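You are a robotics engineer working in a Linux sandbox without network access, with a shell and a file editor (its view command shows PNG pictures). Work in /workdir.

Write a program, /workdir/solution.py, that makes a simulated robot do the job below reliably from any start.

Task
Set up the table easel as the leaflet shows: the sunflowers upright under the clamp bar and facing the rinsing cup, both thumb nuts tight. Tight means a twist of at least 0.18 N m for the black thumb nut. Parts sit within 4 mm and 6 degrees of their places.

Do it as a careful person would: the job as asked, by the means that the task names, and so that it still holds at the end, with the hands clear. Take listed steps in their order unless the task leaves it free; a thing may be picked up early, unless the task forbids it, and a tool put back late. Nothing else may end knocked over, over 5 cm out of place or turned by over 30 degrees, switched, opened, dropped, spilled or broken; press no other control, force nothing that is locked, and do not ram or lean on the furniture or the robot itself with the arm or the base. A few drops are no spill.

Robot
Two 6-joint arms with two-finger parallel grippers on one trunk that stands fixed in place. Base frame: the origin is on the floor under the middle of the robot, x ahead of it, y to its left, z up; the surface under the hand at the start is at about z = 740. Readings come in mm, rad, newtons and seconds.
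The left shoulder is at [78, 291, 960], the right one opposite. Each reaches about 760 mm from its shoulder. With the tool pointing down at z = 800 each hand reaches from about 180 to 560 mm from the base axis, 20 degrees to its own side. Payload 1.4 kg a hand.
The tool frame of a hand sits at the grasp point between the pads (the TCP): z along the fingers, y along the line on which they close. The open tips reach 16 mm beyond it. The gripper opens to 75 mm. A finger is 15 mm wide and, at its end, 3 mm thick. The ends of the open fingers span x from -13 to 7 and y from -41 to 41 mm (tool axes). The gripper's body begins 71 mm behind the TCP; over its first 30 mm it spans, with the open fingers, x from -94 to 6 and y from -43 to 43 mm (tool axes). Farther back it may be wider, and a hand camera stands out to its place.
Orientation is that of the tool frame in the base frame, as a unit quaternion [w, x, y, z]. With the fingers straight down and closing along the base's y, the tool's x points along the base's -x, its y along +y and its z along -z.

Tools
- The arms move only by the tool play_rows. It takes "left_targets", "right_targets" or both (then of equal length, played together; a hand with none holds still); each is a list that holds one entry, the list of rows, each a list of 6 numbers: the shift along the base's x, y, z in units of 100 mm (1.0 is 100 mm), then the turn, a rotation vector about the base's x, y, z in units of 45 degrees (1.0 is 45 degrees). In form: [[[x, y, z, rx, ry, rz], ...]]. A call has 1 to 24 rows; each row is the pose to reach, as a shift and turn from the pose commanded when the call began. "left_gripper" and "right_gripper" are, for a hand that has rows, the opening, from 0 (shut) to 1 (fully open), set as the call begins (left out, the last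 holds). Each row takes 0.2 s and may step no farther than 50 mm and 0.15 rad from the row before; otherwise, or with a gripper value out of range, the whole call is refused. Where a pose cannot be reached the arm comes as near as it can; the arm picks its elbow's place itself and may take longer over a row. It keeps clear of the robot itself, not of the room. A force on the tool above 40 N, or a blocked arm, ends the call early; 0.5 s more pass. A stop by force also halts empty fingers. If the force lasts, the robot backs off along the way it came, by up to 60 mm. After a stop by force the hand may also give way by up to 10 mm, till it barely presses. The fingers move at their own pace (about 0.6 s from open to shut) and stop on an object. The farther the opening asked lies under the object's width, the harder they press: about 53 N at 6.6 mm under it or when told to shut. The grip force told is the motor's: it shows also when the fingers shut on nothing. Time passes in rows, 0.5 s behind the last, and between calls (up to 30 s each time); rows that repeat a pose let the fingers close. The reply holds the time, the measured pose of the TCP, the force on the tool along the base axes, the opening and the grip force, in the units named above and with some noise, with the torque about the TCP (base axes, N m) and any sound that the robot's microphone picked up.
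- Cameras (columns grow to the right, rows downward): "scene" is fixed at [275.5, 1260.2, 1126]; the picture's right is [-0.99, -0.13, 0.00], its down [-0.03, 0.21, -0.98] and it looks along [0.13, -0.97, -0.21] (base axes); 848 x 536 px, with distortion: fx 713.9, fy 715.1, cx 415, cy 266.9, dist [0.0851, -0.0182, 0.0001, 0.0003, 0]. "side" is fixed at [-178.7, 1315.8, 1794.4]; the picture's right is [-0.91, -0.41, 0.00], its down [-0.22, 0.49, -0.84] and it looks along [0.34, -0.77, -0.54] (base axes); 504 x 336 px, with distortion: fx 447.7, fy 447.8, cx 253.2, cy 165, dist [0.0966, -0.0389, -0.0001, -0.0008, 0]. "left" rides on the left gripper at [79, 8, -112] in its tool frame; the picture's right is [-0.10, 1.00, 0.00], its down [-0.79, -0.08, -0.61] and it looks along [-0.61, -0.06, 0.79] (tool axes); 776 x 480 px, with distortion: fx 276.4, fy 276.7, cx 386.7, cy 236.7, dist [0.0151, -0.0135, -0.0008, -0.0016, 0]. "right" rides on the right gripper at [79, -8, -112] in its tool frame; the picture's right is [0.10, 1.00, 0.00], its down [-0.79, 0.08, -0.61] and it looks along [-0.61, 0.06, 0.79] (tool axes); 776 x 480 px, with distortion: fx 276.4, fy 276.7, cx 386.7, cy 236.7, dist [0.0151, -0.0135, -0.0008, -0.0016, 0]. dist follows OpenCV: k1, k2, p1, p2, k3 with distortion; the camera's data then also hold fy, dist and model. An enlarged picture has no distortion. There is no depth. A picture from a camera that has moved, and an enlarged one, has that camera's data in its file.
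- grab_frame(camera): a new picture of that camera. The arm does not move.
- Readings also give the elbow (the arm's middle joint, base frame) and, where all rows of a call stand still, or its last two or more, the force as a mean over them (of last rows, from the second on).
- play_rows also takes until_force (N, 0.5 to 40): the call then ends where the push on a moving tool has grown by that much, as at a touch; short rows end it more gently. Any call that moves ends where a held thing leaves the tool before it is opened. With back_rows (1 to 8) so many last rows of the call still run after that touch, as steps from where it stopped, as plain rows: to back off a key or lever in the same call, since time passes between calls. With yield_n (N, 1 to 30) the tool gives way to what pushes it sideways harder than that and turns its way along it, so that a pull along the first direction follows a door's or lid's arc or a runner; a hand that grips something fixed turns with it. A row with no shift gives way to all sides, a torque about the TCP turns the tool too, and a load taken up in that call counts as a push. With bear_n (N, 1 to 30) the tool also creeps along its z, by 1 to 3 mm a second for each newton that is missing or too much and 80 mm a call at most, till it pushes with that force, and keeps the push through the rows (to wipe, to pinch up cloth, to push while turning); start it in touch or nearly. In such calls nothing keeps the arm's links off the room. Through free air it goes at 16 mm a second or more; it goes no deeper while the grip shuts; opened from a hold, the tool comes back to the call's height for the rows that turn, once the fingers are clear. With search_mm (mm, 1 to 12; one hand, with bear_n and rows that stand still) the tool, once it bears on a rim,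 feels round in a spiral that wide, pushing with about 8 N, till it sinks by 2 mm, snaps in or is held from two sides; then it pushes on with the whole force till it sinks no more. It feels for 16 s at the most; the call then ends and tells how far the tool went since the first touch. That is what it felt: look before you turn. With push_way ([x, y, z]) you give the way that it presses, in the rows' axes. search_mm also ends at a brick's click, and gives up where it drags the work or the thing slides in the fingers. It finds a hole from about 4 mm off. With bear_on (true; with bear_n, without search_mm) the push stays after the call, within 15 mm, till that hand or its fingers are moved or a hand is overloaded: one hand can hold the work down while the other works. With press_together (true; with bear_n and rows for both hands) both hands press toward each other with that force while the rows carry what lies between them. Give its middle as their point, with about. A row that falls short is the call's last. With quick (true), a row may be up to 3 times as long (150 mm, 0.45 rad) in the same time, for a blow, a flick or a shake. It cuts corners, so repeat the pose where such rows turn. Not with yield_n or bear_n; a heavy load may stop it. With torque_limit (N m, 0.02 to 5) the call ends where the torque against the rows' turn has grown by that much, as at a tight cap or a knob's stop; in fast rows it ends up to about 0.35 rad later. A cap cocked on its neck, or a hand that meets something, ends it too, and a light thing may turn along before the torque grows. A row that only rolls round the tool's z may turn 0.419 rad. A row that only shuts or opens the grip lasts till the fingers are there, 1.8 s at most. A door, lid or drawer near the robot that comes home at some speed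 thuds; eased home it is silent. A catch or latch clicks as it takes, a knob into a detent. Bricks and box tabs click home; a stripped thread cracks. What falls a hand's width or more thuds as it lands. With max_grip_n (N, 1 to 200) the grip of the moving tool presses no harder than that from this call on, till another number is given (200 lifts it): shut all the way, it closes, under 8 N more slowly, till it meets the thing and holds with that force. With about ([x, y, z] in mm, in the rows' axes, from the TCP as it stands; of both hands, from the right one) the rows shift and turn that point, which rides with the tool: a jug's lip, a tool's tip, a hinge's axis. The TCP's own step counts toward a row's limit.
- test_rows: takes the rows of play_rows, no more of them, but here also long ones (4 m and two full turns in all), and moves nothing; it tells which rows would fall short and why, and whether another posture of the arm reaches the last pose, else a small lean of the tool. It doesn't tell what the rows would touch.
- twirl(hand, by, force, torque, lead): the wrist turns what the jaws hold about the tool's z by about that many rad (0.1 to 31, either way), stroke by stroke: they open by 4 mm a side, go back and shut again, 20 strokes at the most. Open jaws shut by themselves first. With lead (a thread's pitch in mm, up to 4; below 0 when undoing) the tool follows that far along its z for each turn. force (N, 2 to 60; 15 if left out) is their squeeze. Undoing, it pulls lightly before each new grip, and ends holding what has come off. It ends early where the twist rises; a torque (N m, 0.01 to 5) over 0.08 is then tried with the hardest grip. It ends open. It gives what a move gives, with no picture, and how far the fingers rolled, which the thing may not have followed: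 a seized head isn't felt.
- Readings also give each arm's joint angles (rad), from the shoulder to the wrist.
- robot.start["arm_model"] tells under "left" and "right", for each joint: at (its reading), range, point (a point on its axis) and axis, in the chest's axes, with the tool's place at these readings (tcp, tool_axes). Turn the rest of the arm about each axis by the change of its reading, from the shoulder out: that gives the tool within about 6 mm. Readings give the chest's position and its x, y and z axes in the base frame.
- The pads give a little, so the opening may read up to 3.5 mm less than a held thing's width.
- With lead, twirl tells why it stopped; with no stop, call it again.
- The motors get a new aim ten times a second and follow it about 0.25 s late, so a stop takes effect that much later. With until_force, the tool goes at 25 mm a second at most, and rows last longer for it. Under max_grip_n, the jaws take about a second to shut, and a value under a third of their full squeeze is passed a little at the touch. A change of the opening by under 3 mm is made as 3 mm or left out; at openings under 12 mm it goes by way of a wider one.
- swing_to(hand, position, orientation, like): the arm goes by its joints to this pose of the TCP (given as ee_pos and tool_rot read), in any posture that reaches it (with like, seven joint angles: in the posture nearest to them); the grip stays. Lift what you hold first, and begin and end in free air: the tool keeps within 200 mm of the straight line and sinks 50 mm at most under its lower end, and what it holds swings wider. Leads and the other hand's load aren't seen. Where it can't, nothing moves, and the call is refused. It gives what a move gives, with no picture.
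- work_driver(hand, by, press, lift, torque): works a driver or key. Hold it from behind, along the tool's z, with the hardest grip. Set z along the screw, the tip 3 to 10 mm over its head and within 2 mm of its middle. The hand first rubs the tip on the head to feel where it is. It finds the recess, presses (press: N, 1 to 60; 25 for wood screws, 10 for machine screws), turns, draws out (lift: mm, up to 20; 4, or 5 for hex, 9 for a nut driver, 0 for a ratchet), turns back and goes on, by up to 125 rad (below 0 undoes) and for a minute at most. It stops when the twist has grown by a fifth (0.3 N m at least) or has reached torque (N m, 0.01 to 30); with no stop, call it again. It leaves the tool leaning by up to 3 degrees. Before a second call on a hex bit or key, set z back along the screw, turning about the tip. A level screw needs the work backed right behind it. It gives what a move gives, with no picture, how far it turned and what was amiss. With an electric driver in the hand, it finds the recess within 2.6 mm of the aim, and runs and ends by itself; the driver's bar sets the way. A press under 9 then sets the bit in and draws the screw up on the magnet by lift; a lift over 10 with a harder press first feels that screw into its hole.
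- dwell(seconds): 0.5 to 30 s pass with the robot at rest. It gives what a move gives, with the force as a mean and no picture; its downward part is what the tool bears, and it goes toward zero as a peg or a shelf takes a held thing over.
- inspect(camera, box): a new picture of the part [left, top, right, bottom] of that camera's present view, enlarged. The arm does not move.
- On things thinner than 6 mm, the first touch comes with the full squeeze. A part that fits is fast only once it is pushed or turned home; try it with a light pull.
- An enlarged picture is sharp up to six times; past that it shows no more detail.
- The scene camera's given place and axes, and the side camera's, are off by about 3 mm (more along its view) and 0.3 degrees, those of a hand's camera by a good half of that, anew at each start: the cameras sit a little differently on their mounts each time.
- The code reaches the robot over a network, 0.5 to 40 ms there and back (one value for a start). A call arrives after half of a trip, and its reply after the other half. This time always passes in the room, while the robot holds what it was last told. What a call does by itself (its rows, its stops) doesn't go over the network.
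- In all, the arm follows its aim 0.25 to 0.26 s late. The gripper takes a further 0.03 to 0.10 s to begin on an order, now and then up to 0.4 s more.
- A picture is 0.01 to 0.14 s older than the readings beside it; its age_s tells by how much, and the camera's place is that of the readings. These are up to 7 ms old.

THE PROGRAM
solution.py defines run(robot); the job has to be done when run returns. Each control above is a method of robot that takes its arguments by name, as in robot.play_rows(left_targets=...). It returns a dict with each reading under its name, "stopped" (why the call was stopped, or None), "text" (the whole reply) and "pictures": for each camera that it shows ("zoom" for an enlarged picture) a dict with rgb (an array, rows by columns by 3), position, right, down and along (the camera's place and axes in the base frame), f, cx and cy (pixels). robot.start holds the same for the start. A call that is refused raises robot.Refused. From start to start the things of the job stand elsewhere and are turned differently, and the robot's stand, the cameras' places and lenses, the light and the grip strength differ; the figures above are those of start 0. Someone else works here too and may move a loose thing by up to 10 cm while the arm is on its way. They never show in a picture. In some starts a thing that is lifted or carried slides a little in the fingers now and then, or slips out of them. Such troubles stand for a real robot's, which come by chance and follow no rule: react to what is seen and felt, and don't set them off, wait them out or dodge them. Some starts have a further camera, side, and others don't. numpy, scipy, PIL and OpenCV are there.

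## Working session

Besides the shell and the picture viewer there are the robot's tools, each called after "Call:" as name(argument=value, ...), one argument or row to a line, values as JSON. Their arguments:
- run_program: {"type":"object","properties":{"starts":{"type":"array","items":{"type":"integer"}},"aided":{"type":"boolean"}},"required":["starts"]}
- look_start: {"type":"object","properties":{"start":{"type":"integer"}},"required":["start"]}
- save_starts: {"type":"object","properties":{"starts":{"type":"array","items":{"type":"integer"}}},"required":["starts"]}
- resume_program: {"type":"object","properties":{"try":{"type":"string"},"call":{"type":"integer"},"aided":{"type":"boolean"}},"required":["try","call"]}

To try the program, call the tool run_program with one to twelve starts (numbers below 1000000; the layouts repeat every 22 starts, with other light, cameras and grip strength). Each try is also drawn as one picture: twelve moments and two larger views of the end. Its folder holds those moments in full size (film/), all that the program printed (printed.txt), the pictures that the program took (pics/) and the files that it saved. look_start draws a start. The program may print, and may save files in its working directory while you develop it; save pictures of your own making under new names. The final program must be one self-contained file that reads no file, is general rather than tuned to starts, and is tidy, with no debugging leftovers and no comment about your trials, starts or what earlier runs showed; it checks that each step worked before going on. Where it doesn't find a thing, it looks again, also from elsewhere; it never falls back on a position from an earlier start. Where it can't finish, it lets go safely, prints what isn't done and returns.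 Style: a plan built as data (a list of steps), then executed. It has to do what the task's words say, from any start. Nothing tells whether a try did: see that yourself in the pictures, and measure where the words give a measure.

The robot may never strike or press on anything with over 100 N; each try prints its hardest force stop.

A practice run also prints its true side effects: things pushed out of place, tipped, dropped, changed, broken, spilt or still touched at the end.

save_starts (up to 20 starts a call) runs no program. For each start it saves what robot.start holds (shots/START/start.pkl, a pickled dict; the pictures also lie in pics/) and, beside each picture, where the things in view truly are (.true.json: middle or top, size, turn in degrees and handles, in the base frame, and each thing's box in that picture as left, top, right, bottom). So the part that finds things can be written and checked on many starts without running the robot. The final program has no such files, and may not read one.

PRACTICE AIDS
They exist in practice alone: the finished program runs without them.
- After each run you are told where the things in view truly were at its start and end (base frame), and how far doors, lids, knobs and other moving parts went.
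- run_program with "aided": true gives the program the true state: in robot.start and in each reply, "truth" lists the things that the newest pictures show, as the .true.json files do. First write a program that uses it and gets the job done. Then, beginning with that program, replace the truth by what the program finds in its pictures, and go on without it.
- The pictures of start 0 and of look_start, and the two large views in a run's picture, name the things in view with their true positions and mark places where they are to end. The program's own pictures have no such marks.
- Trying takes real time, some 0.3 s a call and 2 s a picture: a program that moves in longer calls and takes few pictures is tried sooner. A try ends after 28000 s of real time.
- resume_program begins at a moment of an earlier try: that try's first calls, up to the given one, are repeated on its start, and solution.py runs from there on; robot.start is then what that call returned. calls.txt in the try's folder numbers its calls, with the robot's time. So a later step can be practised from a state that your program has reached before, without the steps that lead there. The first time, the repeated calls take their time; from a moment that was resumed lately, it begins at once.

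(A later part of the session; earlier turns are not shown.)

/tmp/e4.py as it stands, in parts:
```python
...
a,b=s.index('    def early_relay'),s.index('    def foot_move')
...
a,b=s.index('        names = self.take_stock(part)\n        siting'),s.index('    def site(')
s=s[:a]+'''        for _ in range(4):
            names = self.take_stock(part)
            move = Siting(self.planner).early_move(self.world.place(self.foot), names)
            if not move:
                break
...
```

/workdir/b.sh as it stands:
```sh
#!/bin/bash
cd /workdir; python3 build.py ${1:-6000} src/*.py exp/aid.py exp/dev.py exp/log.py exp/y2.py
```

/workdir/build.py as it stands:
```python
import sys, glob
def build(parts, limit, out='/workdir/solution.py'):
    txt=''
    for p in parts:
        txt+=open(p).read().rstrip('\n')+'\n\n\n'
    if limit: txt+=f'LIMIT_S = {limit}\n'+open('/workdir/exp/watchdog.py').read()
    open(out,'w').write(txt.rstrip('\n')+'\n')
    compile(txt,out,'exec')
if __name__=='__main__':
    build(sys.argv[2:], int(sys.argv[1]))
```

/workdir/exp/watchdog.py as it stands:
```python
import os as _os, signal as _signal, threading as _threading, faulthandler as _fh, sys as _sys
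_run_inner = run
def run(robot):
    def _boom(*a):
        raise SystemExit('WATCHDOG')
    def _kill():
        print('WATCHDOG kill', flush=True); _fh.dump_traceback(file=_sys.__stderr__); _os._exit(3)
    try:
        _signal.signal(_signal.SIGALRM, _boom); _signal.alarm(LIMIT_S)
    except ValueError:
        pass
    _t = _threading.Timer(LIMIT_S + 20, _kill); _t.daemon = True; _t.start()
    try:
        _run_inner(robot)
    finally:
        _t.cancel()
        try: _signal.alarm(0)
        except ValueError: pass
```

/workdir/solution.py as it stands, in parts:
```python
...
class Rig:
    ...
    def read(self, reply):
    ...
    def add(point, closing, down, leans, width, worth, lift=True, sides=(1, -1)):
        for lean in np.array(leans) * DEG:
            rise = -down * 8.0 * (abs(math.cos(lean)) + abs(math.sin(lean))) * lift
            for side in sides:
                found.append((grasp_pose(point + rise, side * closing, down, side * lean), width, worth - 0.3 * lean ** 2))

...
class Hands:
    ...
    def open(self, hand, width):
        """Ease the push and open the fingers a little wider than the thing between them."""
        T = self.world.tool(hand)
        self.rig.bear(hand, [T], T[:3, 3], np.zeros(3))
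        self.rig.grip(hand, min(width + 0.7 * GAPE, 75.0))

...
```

```bash
cd /workdir; python3 build.py 0 src/*.py; cp solution.py /tmp/final_try.py; ./b.sh 11000; python3 -m pyflakes /tmp/final_try.py 2>&1 | head; python3 -m black --version 2>&1 | head -1; awk '{l=length($0)} l>120{a++} l>130{b++} l>140{c++} END{print NR, a, b, c}' /tmp/final_try.py
python3 - <<'EOF'
import ast,re,collections
src=open('/tmp/final_try.py').read(); t=ast.parse(src)
words=collections.Counter(re.findall(r'[A-Za-z_]\w*',src))
defs=set()
for n in ast.walk(t):
    if isinstance(n,(ast.FunctionDef,ast.ClassDef)): defs.add(n.name)
    if isinstance(n,ast.Name) and isinstance(n.ctx,ast.Store): defs.add(n.id)
    if isinstance(n,ast.Attribute) and isinstance(n.ctx,ast.Store): defs.add(n.attr)
print('once:',[d for d in defs if words[d]==1])
for f in ast.walk(t):
    if isinstance(f,ast.FunctionDef):
        st={n.id for n in ast.walk(f) if isinstance(n,ast.Name) and isinstance(n.ctx,ast.Store)}|{a.arg for a in f.args.args}
        ld={n.id for n in ast.walk(f) if isinstance(n,ast.Name) and isinstance(n.ctx,ast.Load)}
        if st-ld-{'_','self'}: print(f.name, st-ld)
attrs=collections.Counter(n.attr for n in ast.walk(t) if isinstance(n,ast.Attribute) and isinstance(n.ctx,ast.Load))
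print('methods unused',[f.name for c in t.body if isinstance(c,ast.ClassDef) for f in c.body if isinstance(f,ast.FunctionDef) and not attrs[f.name] and not f.name.startswith('__')])
print('attrs unused',{n.attr for n in ast.walk(t) if isinstance(n,ast.Attribute) and isinstance(n.ctx,ast.Store) and not attrs[n.attr]})
print('no doc',[(c.name) for c in t.body if isinstance(c,ast.ClassDef) and not ast.get_docstring(c)])
EOF
awk 'length($0)>120{print FILENAME": "FNR}' src/*.py | cut -d: -f1 | uniq -c
```

```text
python3.13: No module named pyflakes
python3.13: No module named black
2762 100 22 3
once: ['run', '__len__', 'wanted', 'rays']
methods unused ['rays']
attrs unused {'wanted'}
no doc ['Part', 'Rig', 'Planner', 'Eyes', 'Finder', 'Hands', 'Job']
      1 src/b_shapes.py
      5 src/d_world.py
      2 src/e_space.py
      3 src/f_rig.py
      8 src/g_grasps.py
     25 src/h_plan.py
     13 src/h_site.py
      7 src/i_sight.py
     12 src/i_tfind.py
     17 src/j_hands.py
      3 src/k_nuts.py
      4 src/l_job.py
```

```bash
cd /workdir; grep -n "rays\|wanted" exp/*.py mock.py | cut -c1-100; awk 'length($0)>120{print FILENAME":"FNR":"$0}' src/b_*.py src/d_*.py src/e_*.py src/f_*.py src/g_*.py src/h_*.py | sed 's/^src\///'
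```

```text
b_shapes.py:146:    post = Shape(POST_TOP + 0.1).box((-13, -7, 0), (13, 7, SHOULDER), (2, 1)).box((-9, -7, SHOULDER), (9, 7, POST_TOP), (2, 0))
d_world.py:9:ARM_DOUBT = np.r_[np.array([1.2, 0.8, 0.8, 2.0, 2.0, 2.0]) * DEG, np.array([0.2, 0.3, 0.2, 0.3, 0.45, 0.15]) * DEG, WOBBLE,
d_world.py:201:                    moves = np.array([[-z * share * EY, share * EX - bar * side * z * EZ], [z * share * EX, (not bar) * share * EY]])
d_world.py:209:        A[part.at] += np.linalg.solve(carry(T, part.shape.middle), self.sensitivity(part.parent) - self.sensitivity(parent))
d_world.py:259:        return J, align(view, self.camera(camera), part.shape, T, spread, besides(screens or self.screens(camera), part))
d_world.py:263:        soften = np.linalg.inv(np.eye(6) + fit.information @ floor) * (0.3 if part.kind in ("leaflet", "canvas") else 1.0)
e_space.py:59:        return np.minimum(links, self.gap_to_balls(apply(self.world.tool(self.hand, q), self.points[::2]), centres[None], sizes)) - 8.0
e_space.py:103:        """A posture to try from q: by the joints, or with the tool shifted (mostly up and back) and turned about the vertical."""
f_rig.py:62:            self.world.moved(hand, q + J.T @ np.linalg.solve(J @ J.T + 4000 * np.eye(3), reply[hand + "_ee_pos"] - T[:3, 3]))
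f_rig.py:77:            rows = [np.r_[d / 100, r / (45 * DEG)].tolist() for d, r in (gap(drive.aim, T) for T in steps[first:first + ROWS])]
f_rig.py:120:        """Bring the tool to a pose so that a point fixed to it is within `shift` mm sideways; tells how far off it is."""
g_grasps.py:16:RESTS = dict(foot=[UPRIGHT], post=[BACKWARD, EDGEWAYS], ledge=[UPRIGHT, BACKWARD, FORWARD], clamp=[UPRIGHT, BACKWARD, FORWARD],
g_grasps.py:48:                found.append((grasp_pose(point + rise, side * closing, down, side * lean), width, worth - 0.3 * lean ** 2))
g_grasps.py:53:            add(np.array([0, 4.5, z]), EX, EY, (-30, -20, -10, 0, 10, 20, 35, 48), 26 if z < SHOULDER else 18, -abs(z - 90) / 200)
g_grasps.py:63:            add(np.array([x, 0, 118.0]), EY, -EZ, (-52, -46, -38, -28, -20, -10, 0, 10, 20, 28, 38, 46, 52), 15, -abs(x) / 200, lift=False)
g_grasps.py:68:        middle, width, floor, spots, arm = dict(foot=(0, 44, 21, (0, 30, 60, 95), 90), ledge=(-11, 50, 4, (0, 30, 86, 96), 250),
g_grasps.py:69:                                                clamp=(-12, 52, 3, (0, 25, 50, 70), 200), head=(0, 24, 2.5, (0, 30, 72), 200))[kind]
g_grasps.py:71:            add(np.array([x, middle, floor]), EY, -EZ, leans, width, -abs(x) / arm, sides=(1,) if kind == "head" else (1, -1))
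g_grasps.py:75:                add(np.array([x, middle - s * (width / 2 - 19), height / 2]), EZ, s * EY, (-35, 0, 35), height, -1.0 - abs(x) / arm)
h_plan.py:62:        poses.append(turned(shifted(poses[-1], step), np.cross(unit(before), unit(after))[2] * EZ, tip + (k + 1) * step))
h_plan.py:74:        scores[(np.abs(poses[:, :2, 3] - T[:2, 3]).max(1) < 35) & ((poses[:, :3, :3] * T[:3, :3]).sum((1, 2)) > 2.85)] = NONE
h_plan.py:92:        return np.clip(np.rint((P[..., :2] - self.CORNER) / self.CELL), 0, np.array(self.SIZE[::-1]) - 1).astype(np.int32)
h_plan.py:134:        stages = [tools, backoff(tools, 25.0), backoff(tools, 55.0), shifted(gripped, rise / 2 * EZ), shifted(gripped, rise * EZ)]
h_plan.py:151:        scores = self.holds(hand, part, site @ seat.pose, scene, seat.mouths[0][0] + HOVER, self.fits[part.name] & among, gape=GAPE * 0.7)
h_plan.py:161:        return np.max([self.holds(hand, part, T, scene, tilt=tilt).max(1) - 6.4 * abs(tilt) for tilt in tilts(part)], axis=0)
h_plan.py:177:        """The first move in getting a part to its place, if there is one; it scores less where that place is barely in reach."""
h_plan.py:182:        move = self.carry(part, T, scene, uses) or best_of(self.clearing(part, T, scene, uses), self.haul(part, T, scene, uses))
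h_plan.py:198:            if other.sure and other in scene and np.linalg.norm((scene[other] - T)[:3, 3]) < 400 and self.carry(part, T, rest, uses):
h_plan.py:199:                for move in self.relays(other, scene[other], {**rest, part: T}, dict.fromkeys(SIDE, GRASPS[other.kind].worth)):
h_plan.py:208:        scores = np.array([self.holds(hand, part, T, scene, 10.0, gape=0.7 * GAPE) + self.holds(hand, part, seat, scene, 10.0, gape=0.7 * GAPE)
h_plan.py:211:        return Hold(list(SIDE)[h], g, grasps.poses[g, k], grasps.widths[g], 0.0, scores.max()) if scores.max() > NONE else None
h_plan.py:216:        seat, scene = site @ shifted(SEATS[part.name].pose, height * EZ), {**self.scene(part), **self.assembled(site, part.name)}
h_plan.py:218:        runs = np.array([over_stroke(scores, notches) + 2.0 * math.log(notches) for notches in lengths]) + grasps.worth[:, None]
h_plan.py:230:        return next((spot for spot in tried if self.holds(hold.hand, part, spot, scene, among=only(part, hold)).max() > NONE), part.rest)
h_plan.py:236:        poses = np.array([flat_pose(x, y, a * DEG) for x in range(300, 600, 30) for y in range(-420, 421, 30) for a in turns])
h_plan.py:242:        """For an array of a part's poses: the best that the joints make of the grasps, given their scores for each hand."""
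h_plan.py:255:        """Carries, the likeliest first, to spots on the table from which the part can go on to its place, now or in a later scene."""
h_plan.py:259:        guess += self.reach(part, spots, picks) + self.reach(part, spots, {hand: use + lying for hand, use in uses.items()})
h_plan.py:263:                hand: self.holds(hand, part, spot, scene, among=(picks[hand] > NONE)[:, None]).max(1) + worth for hand in SIDE})
h_plan.py:279:                options += [(tip + np.outer(range(count), step), way[count - 1]) for count in (5, 8, 12, 16) if count <= free]
h_plan.py:283:        guess = np.log(np.clip(plan.room(shape, ends, 15.0) / 50, 0.05, 1.0)) - np.array([len(tips) for tips, _ in options]) / 20
h_plan.py:298:            turns = np.array([pose(R=tool_axes(math.atan2(out[1], out[0]) + heading * DEG, lean * DEG) @ rot(EZ * roll * DEG))
h_plan.py:299:                              for heading in range(-60, 61, 20) for lean in (10, 20, 30, 39, 47) for roll in (0, -45, 45, -90, 90)])
h_plan.py:303:            q = self.world.joints(hand, np.concatenate([shifted(tools[::3], 5 * EZ), shifted(tools[[0, -1]], LIFT * EZ)]))
h_site.py:4:SITES = np.array([flat_pose(x, y, a * DEG) for x in range(350, 600, 25) for y in range(-250, 251, 25) for a in range(0, 360, 15)])
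h_site.py:14:        self.sites = SITES[FloorPlan(planner.scene(self.foot, *posts), planner.rim).room(self.foot.shape, SITES, 25.0) > 14]
h_site.py:28:                    scores = np.where((wrist[..., 0] < 240) & (wrist[..., 2] < 930), NONE, ease(slack(inverse(hand, stages)).min(0) - 0.02))
h_site.py:29:                    best = np.maximum(best, (over_stroke(scores, GOOD_STROKE) if part.kind == "nut" else scores).max(1) + picks[g])
h_site.py:52:            score += self.rating(site, name) * (2.0 if name == names[0] and self.rating(site, name) == HOPELESS else 1.0)
h_site.py:62:        guess = sum(map(self.guess, now)) + np.where(room > 14, 1.2 * np.log(np.clip(room / 70, 0.1, 1.0)), NONE) - MOVE_COST
h_site.py:70:            way = self.foot_move(here, site, scene, {part: inv(here) @ T for part, T in easel.items() if part is not self.foot})
h_site.py:81:        for part in (self.world.parts[name] for name in names if name != "canvas" and self.rating(site, name) < AWKWARD):
h_site.py:92:        """A hold and a way: the foot slides where that is free; while it is bare it may be lifted over what lies between."""
h_site.py:96:            plan = FloorPlan({p: T for p, T in scene.items() if apply(T, p.shape.corners)[:, 2].max() > TABLE + rise - 14}, self.planner.rim)
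h_site.py:98:                way = np.array([shifted(turned(here, s * angle * EZ, here[:3, 3]), s * shift) for s in np.linspace(0, 1, 13)])
h_site.py:104:                    steady = (np.abs(np.diff(q[1:-1], axis=0)).max((0, 2)) < 0.7) & ((grasps.worth > -0.6) | (rise == 0))
h_site.py:108:                        scores += self.planner.holds(hand, foot, T, around, 1.0, (scores > (best[0].score if best else NONE))[:, None])[:, 0]
```

```bash
cd /workdir; awk 'length($0)>120{print FILENAME":"FNR":"$0}' src/i_*.py src/j_*.py src/k_*.py src/l_*.py | sed 's/^src\///'
```

```text
i_sight.py:12:    """How well pictures back some parts: the best share of their edges, their number, and whether they fix them every way."""
i_sight.py:20:    return Verdict(max(np.divide(*tally(some)) for some in pictures if some), found, found > 0.78 * expected and weakest > 0.3)
i_sight.py:72:        """Go through the last pictures again, both ways, with more leeway for the parts that they do not clearly back."""
i_sight.py:85:            if sum(v.found for v in second) > sum(v.found for v in verdicts) + sum(2.0 + 0.05 * v.found for _, v in doubtful):
i_sight.py:102:            world.loosen(part, doubt((size, size, 0), (0, 0, size / 2)), pose(apply(world.place(part), part.shape.middle)))
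i_sight.py:106:        pictures = [[self.world.fit(view, camera, p)[1] for p in self.world.assembly(part)] for view, camera in self.views]
i_sight.py:153:        errors = [np.diag(np.linalg.inv(known + self.information(hand, points, held, bases, posture))) @ weights for posture in q]
i_tfind.py:107:                      table=np.minimum(-coloured, (light + 0.35) / 0.1), sky=2.0 * filled(blobs(sky, 60), red.shape) - 1,
i_tfind.py:114:        uv = np.where(self.view.shows(P)[:, None], self.view.project(P), -9.0).astype(np.float32).reshape(MAP_SIZE + (2,))
i_tfind.py:135:        for heading, scores in zip(outline.headings, outline.scores(self, self.paints[outline.paint] * self.uncovered())):
i_tfind.py:148:            near = [other[max(j - 5, 0):j + 6, max(i - 5, 0):i + 6].max() for other, _ in ratings if other is not scores]
i_tfind.py:151:                found.append(Guess(float(left[j, i]), sum(max(score - 0.8, 0.0) for score in near), T, outline, picture))
i_tfind.py:166:            if part.parent is None and some and max(fit.found for fit in some) < 0.4 and max(fit.expected for fit in some) > 12:
i_tfind.py:192:        self.world.put(block, None, flat_pose(*part.local[:2, 3], yaw_of(part.local)), doubt((8, 4, 0.05), (0.02, 0.02, 2)))
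i_tfind.py:217:        ranks = [self.trials(part, guess, guess.picture.view)[0][0] + 0.4 * guess.score + 0.1 * guess.backing for guess in spots]
i_tfind.py:226:            alike = [g for g in spots if g.picture is guess.picture and np.linalg.norm((g.pose - guess.pose)[:3, 3]) < 20]
i_tfind.py:228:            if found > (0.5 if part.kind == "leaflet" else 0.64) and found + 0.4 * guess.score + 0.1 * guess.backing > 1.2:
i_tfind.py:235:        world.put(part, None, T, doubt((0.02, 0.02, 0.3), (2.0, 0.1, 0.02)) if part.kind == "canvas" else doubt(0.05, 0.02))
i_tfind.py:237:        J, fit = world.fit(view, camera, part, {**world.screens(camera), "stand": self.stand(part, T)}, self.leeway(part))
j_hands.py:104:            self.rig.bear(hand, [between(aim(0.0), rocked(T, T @ hold.tool, hold.tilt)[1], s) for s in np.linspace(0.1, 1, 10)],
j_hands.py:161:        ways = [backoff(T, 55.0), shifted(T, -55 * T[:3, 2]), shifted(T, 55 * EZ), backoff(T, 28.0), shifted(T, -28 * T[:3, 2])]
j_hands.py:164:        scores = np.minimum(gaps.min(1), 4.0) + 0.1 * np.minimum(gaps[:, -1], 20.0) + 100 * np.minimum(slack(q).min(1), 0.0)
j_hands.py:179:        self.orient(hand, self.planner.holds(hand, part, spot, self.planner.scene(), among=only(part, self.grips[hand])))
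j_hands.py:180:        self.travel(hand, world.joints(hand, shifted(spot, LIFT * EZ) @ inv(part.local)), then=[world.joints(hand, spot @ inv(part.local))])
j_hands.py:192:            self.check(hand, self.rig.bear(hand, [shifted(spot, (height - k) * EZ) @ inv(part.local) for k in (1.5, 3.0)],
j_hands.py:222:        self.travel(hand, world.joints(hand, shifted(haul.tools[0], LIFT * EZ)), 0.0, then=world.joints(hand, haul.tools))
j_hands.py:231:        stopped = (self.rig.bear(hand, tools[[0]], tip, -1.5 * EZ) or self.rig.bear(hand, tools[[0, 0]], tip, -HAUL_PRESS * EZ)
j_hands.py:232:                   or self.rig.bear(hand, tools, tip, HAUL_PRESS * (0.3 * unit(tools[-1, :3, 3] - tools[0, :3, 3]) - EZ)))
j_hands.py:241:        self.travel(hand, world.joints(hand, backoff(way[0] @ hold.tool, 55.0)), then=world.joints(hand, way @ hold.tool))
j_hands.py:244:        targets = [shifted(T, (2.0 if k < len(way) - 2 or not lifted else 8.0) * EZ) @ inv(self.foot.local) for k, T in enumerate(way[1:])]
j_hands.py:313:        return self.planner.seat_scores(hand, part, self.world.place(self.foot), self.planner.scene(), only(part, self.grips[hand]))
j_hands.py:324:        higher = [q for q in world.joints(hand, np.array([self.aim(part, top + h) for h in (32, 24)])) if slack(q) > 0.02]
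j_hands.py:356:                poses = [self.aim(part, goal, (radius * math.cos(a), radius * math.sin(a)), 0.4 * radius * DEG * math.sin(1.5 * a))
j_hands.py:360:            self.check(hand, self.rig.bear(hand, poses + [self.aim(part, goal)], self.seat(part, height)[:3, 3], -min(stalls, 4) * EZ))
j_hands.py:378:        self.check(hand, self.rig.bear(hand, [self.aim(part, self.height(part) - 2)] * 2, self.seat(part)[:3, 3], -4.0 * EZ))
j_hands.py:407:        self.confirm([self.foot], self.eyes.fixed + list(SIDE), np.vstack([self.focus(part, 0.0), self.focus(part, top)]))
k_nuts.py:18:        return np.array([seat @ pose(R=rot(-EZ * a)) @ tool for a in np.linspace(start, end, int(abs(end - start) / 0.135) + 2)])
k_nuts.py:57:            angle = np.clip(wrap(-yaw_of(inv(seat) @ self.world.tool(hand) @ inv(hold.tool)) - stroke / 2) + stroke / 2, 0.0, stroke)
k_nuts.py:71:        hands.travel(hand, world.joints(hand, backoff(hands.seat(part, height) @ hold.tool, 55.0)), hold.width + 0.7 * GAPE, arc)
l_job.py:6:            for x, y, z, heading, lean in ((330, 280, 1080, -0.15, 0.6), (300, 440, 1080, 0.2, 0.55), (420, 200, 1100, -0.3, 0.5))]
l_job.py:52:                postures = {hand: self.eyes.viewpoints(hand, target, (330,), (45, 70))[round_ % 2::2][::3] for hand in SIDE}
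l_job.py:74:        """While the foot is still bare, bring nearer those parts from this one on that the easel will get in the way of."""
l_job.py:155:        """Look round and leave the arms free for another try; every other time a held part is put down, to be taken anew."""
```

```bash
cd /workdir; export OMP_NUM_THREADS=1 OPENBLAS_NUM_THREADS=1; rm -rf src_025; cp -r src src_025; ./b.sh 11000; timeout 500 python3 mock.py 1 9 15 19; for n in 1 9 15 19; do cp /tmp/mk$n/log.txt /tmp/ref_$n.log; done; ls t*.py | tr '\n' ' '; head -30 t30.py
```

```text
done | 0 setbacks []
1 580 2963 79
done | 0 setbacks []
9 544 2873 43
done | 0 setbacks []
15 581 2880 39
done | 0 setbacks []
19 578 2921 45
t1.py t10.py t11.py t12.py t13.py t14.py t15.py t2.py t20.py t21.py t22.py t3.py t30.py t31.py t32.py t33.py t34.py t35.py t36.py t37.py t38.py t4.py t40.py t5.py t6.py t7.py t8.py t9.py t_ekf.py from case import *
import glob
def trial(path):
    w,e,parts,before=load_case(path); t=time.time()
    w.recall(before); fits=[w.see(*v) for v in e.views]
    v0=[verdict(w.assembly(p),fits) for p in parts]; T0=[w.place(p) for p in parts]
    v1=e.reconsider(parts,v0,before)
    return ' '.join(f"{p.name} {a.found:.0f}->{b.found:.0f} {b.clear} mv {np.abs(apply(w.place(p),p.shape.corners)-apply(T,p.shape.corners)).max():.1f}" for p,a,b,T in zip(parts,v0,v1,T0) if not a.clear)+f' {time.time()-t:.1f}s'
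for path in sorted(glob.glob('runs/023_*/case*.pkl')): print(path[9:],'|',trial(path),flush=True)
```

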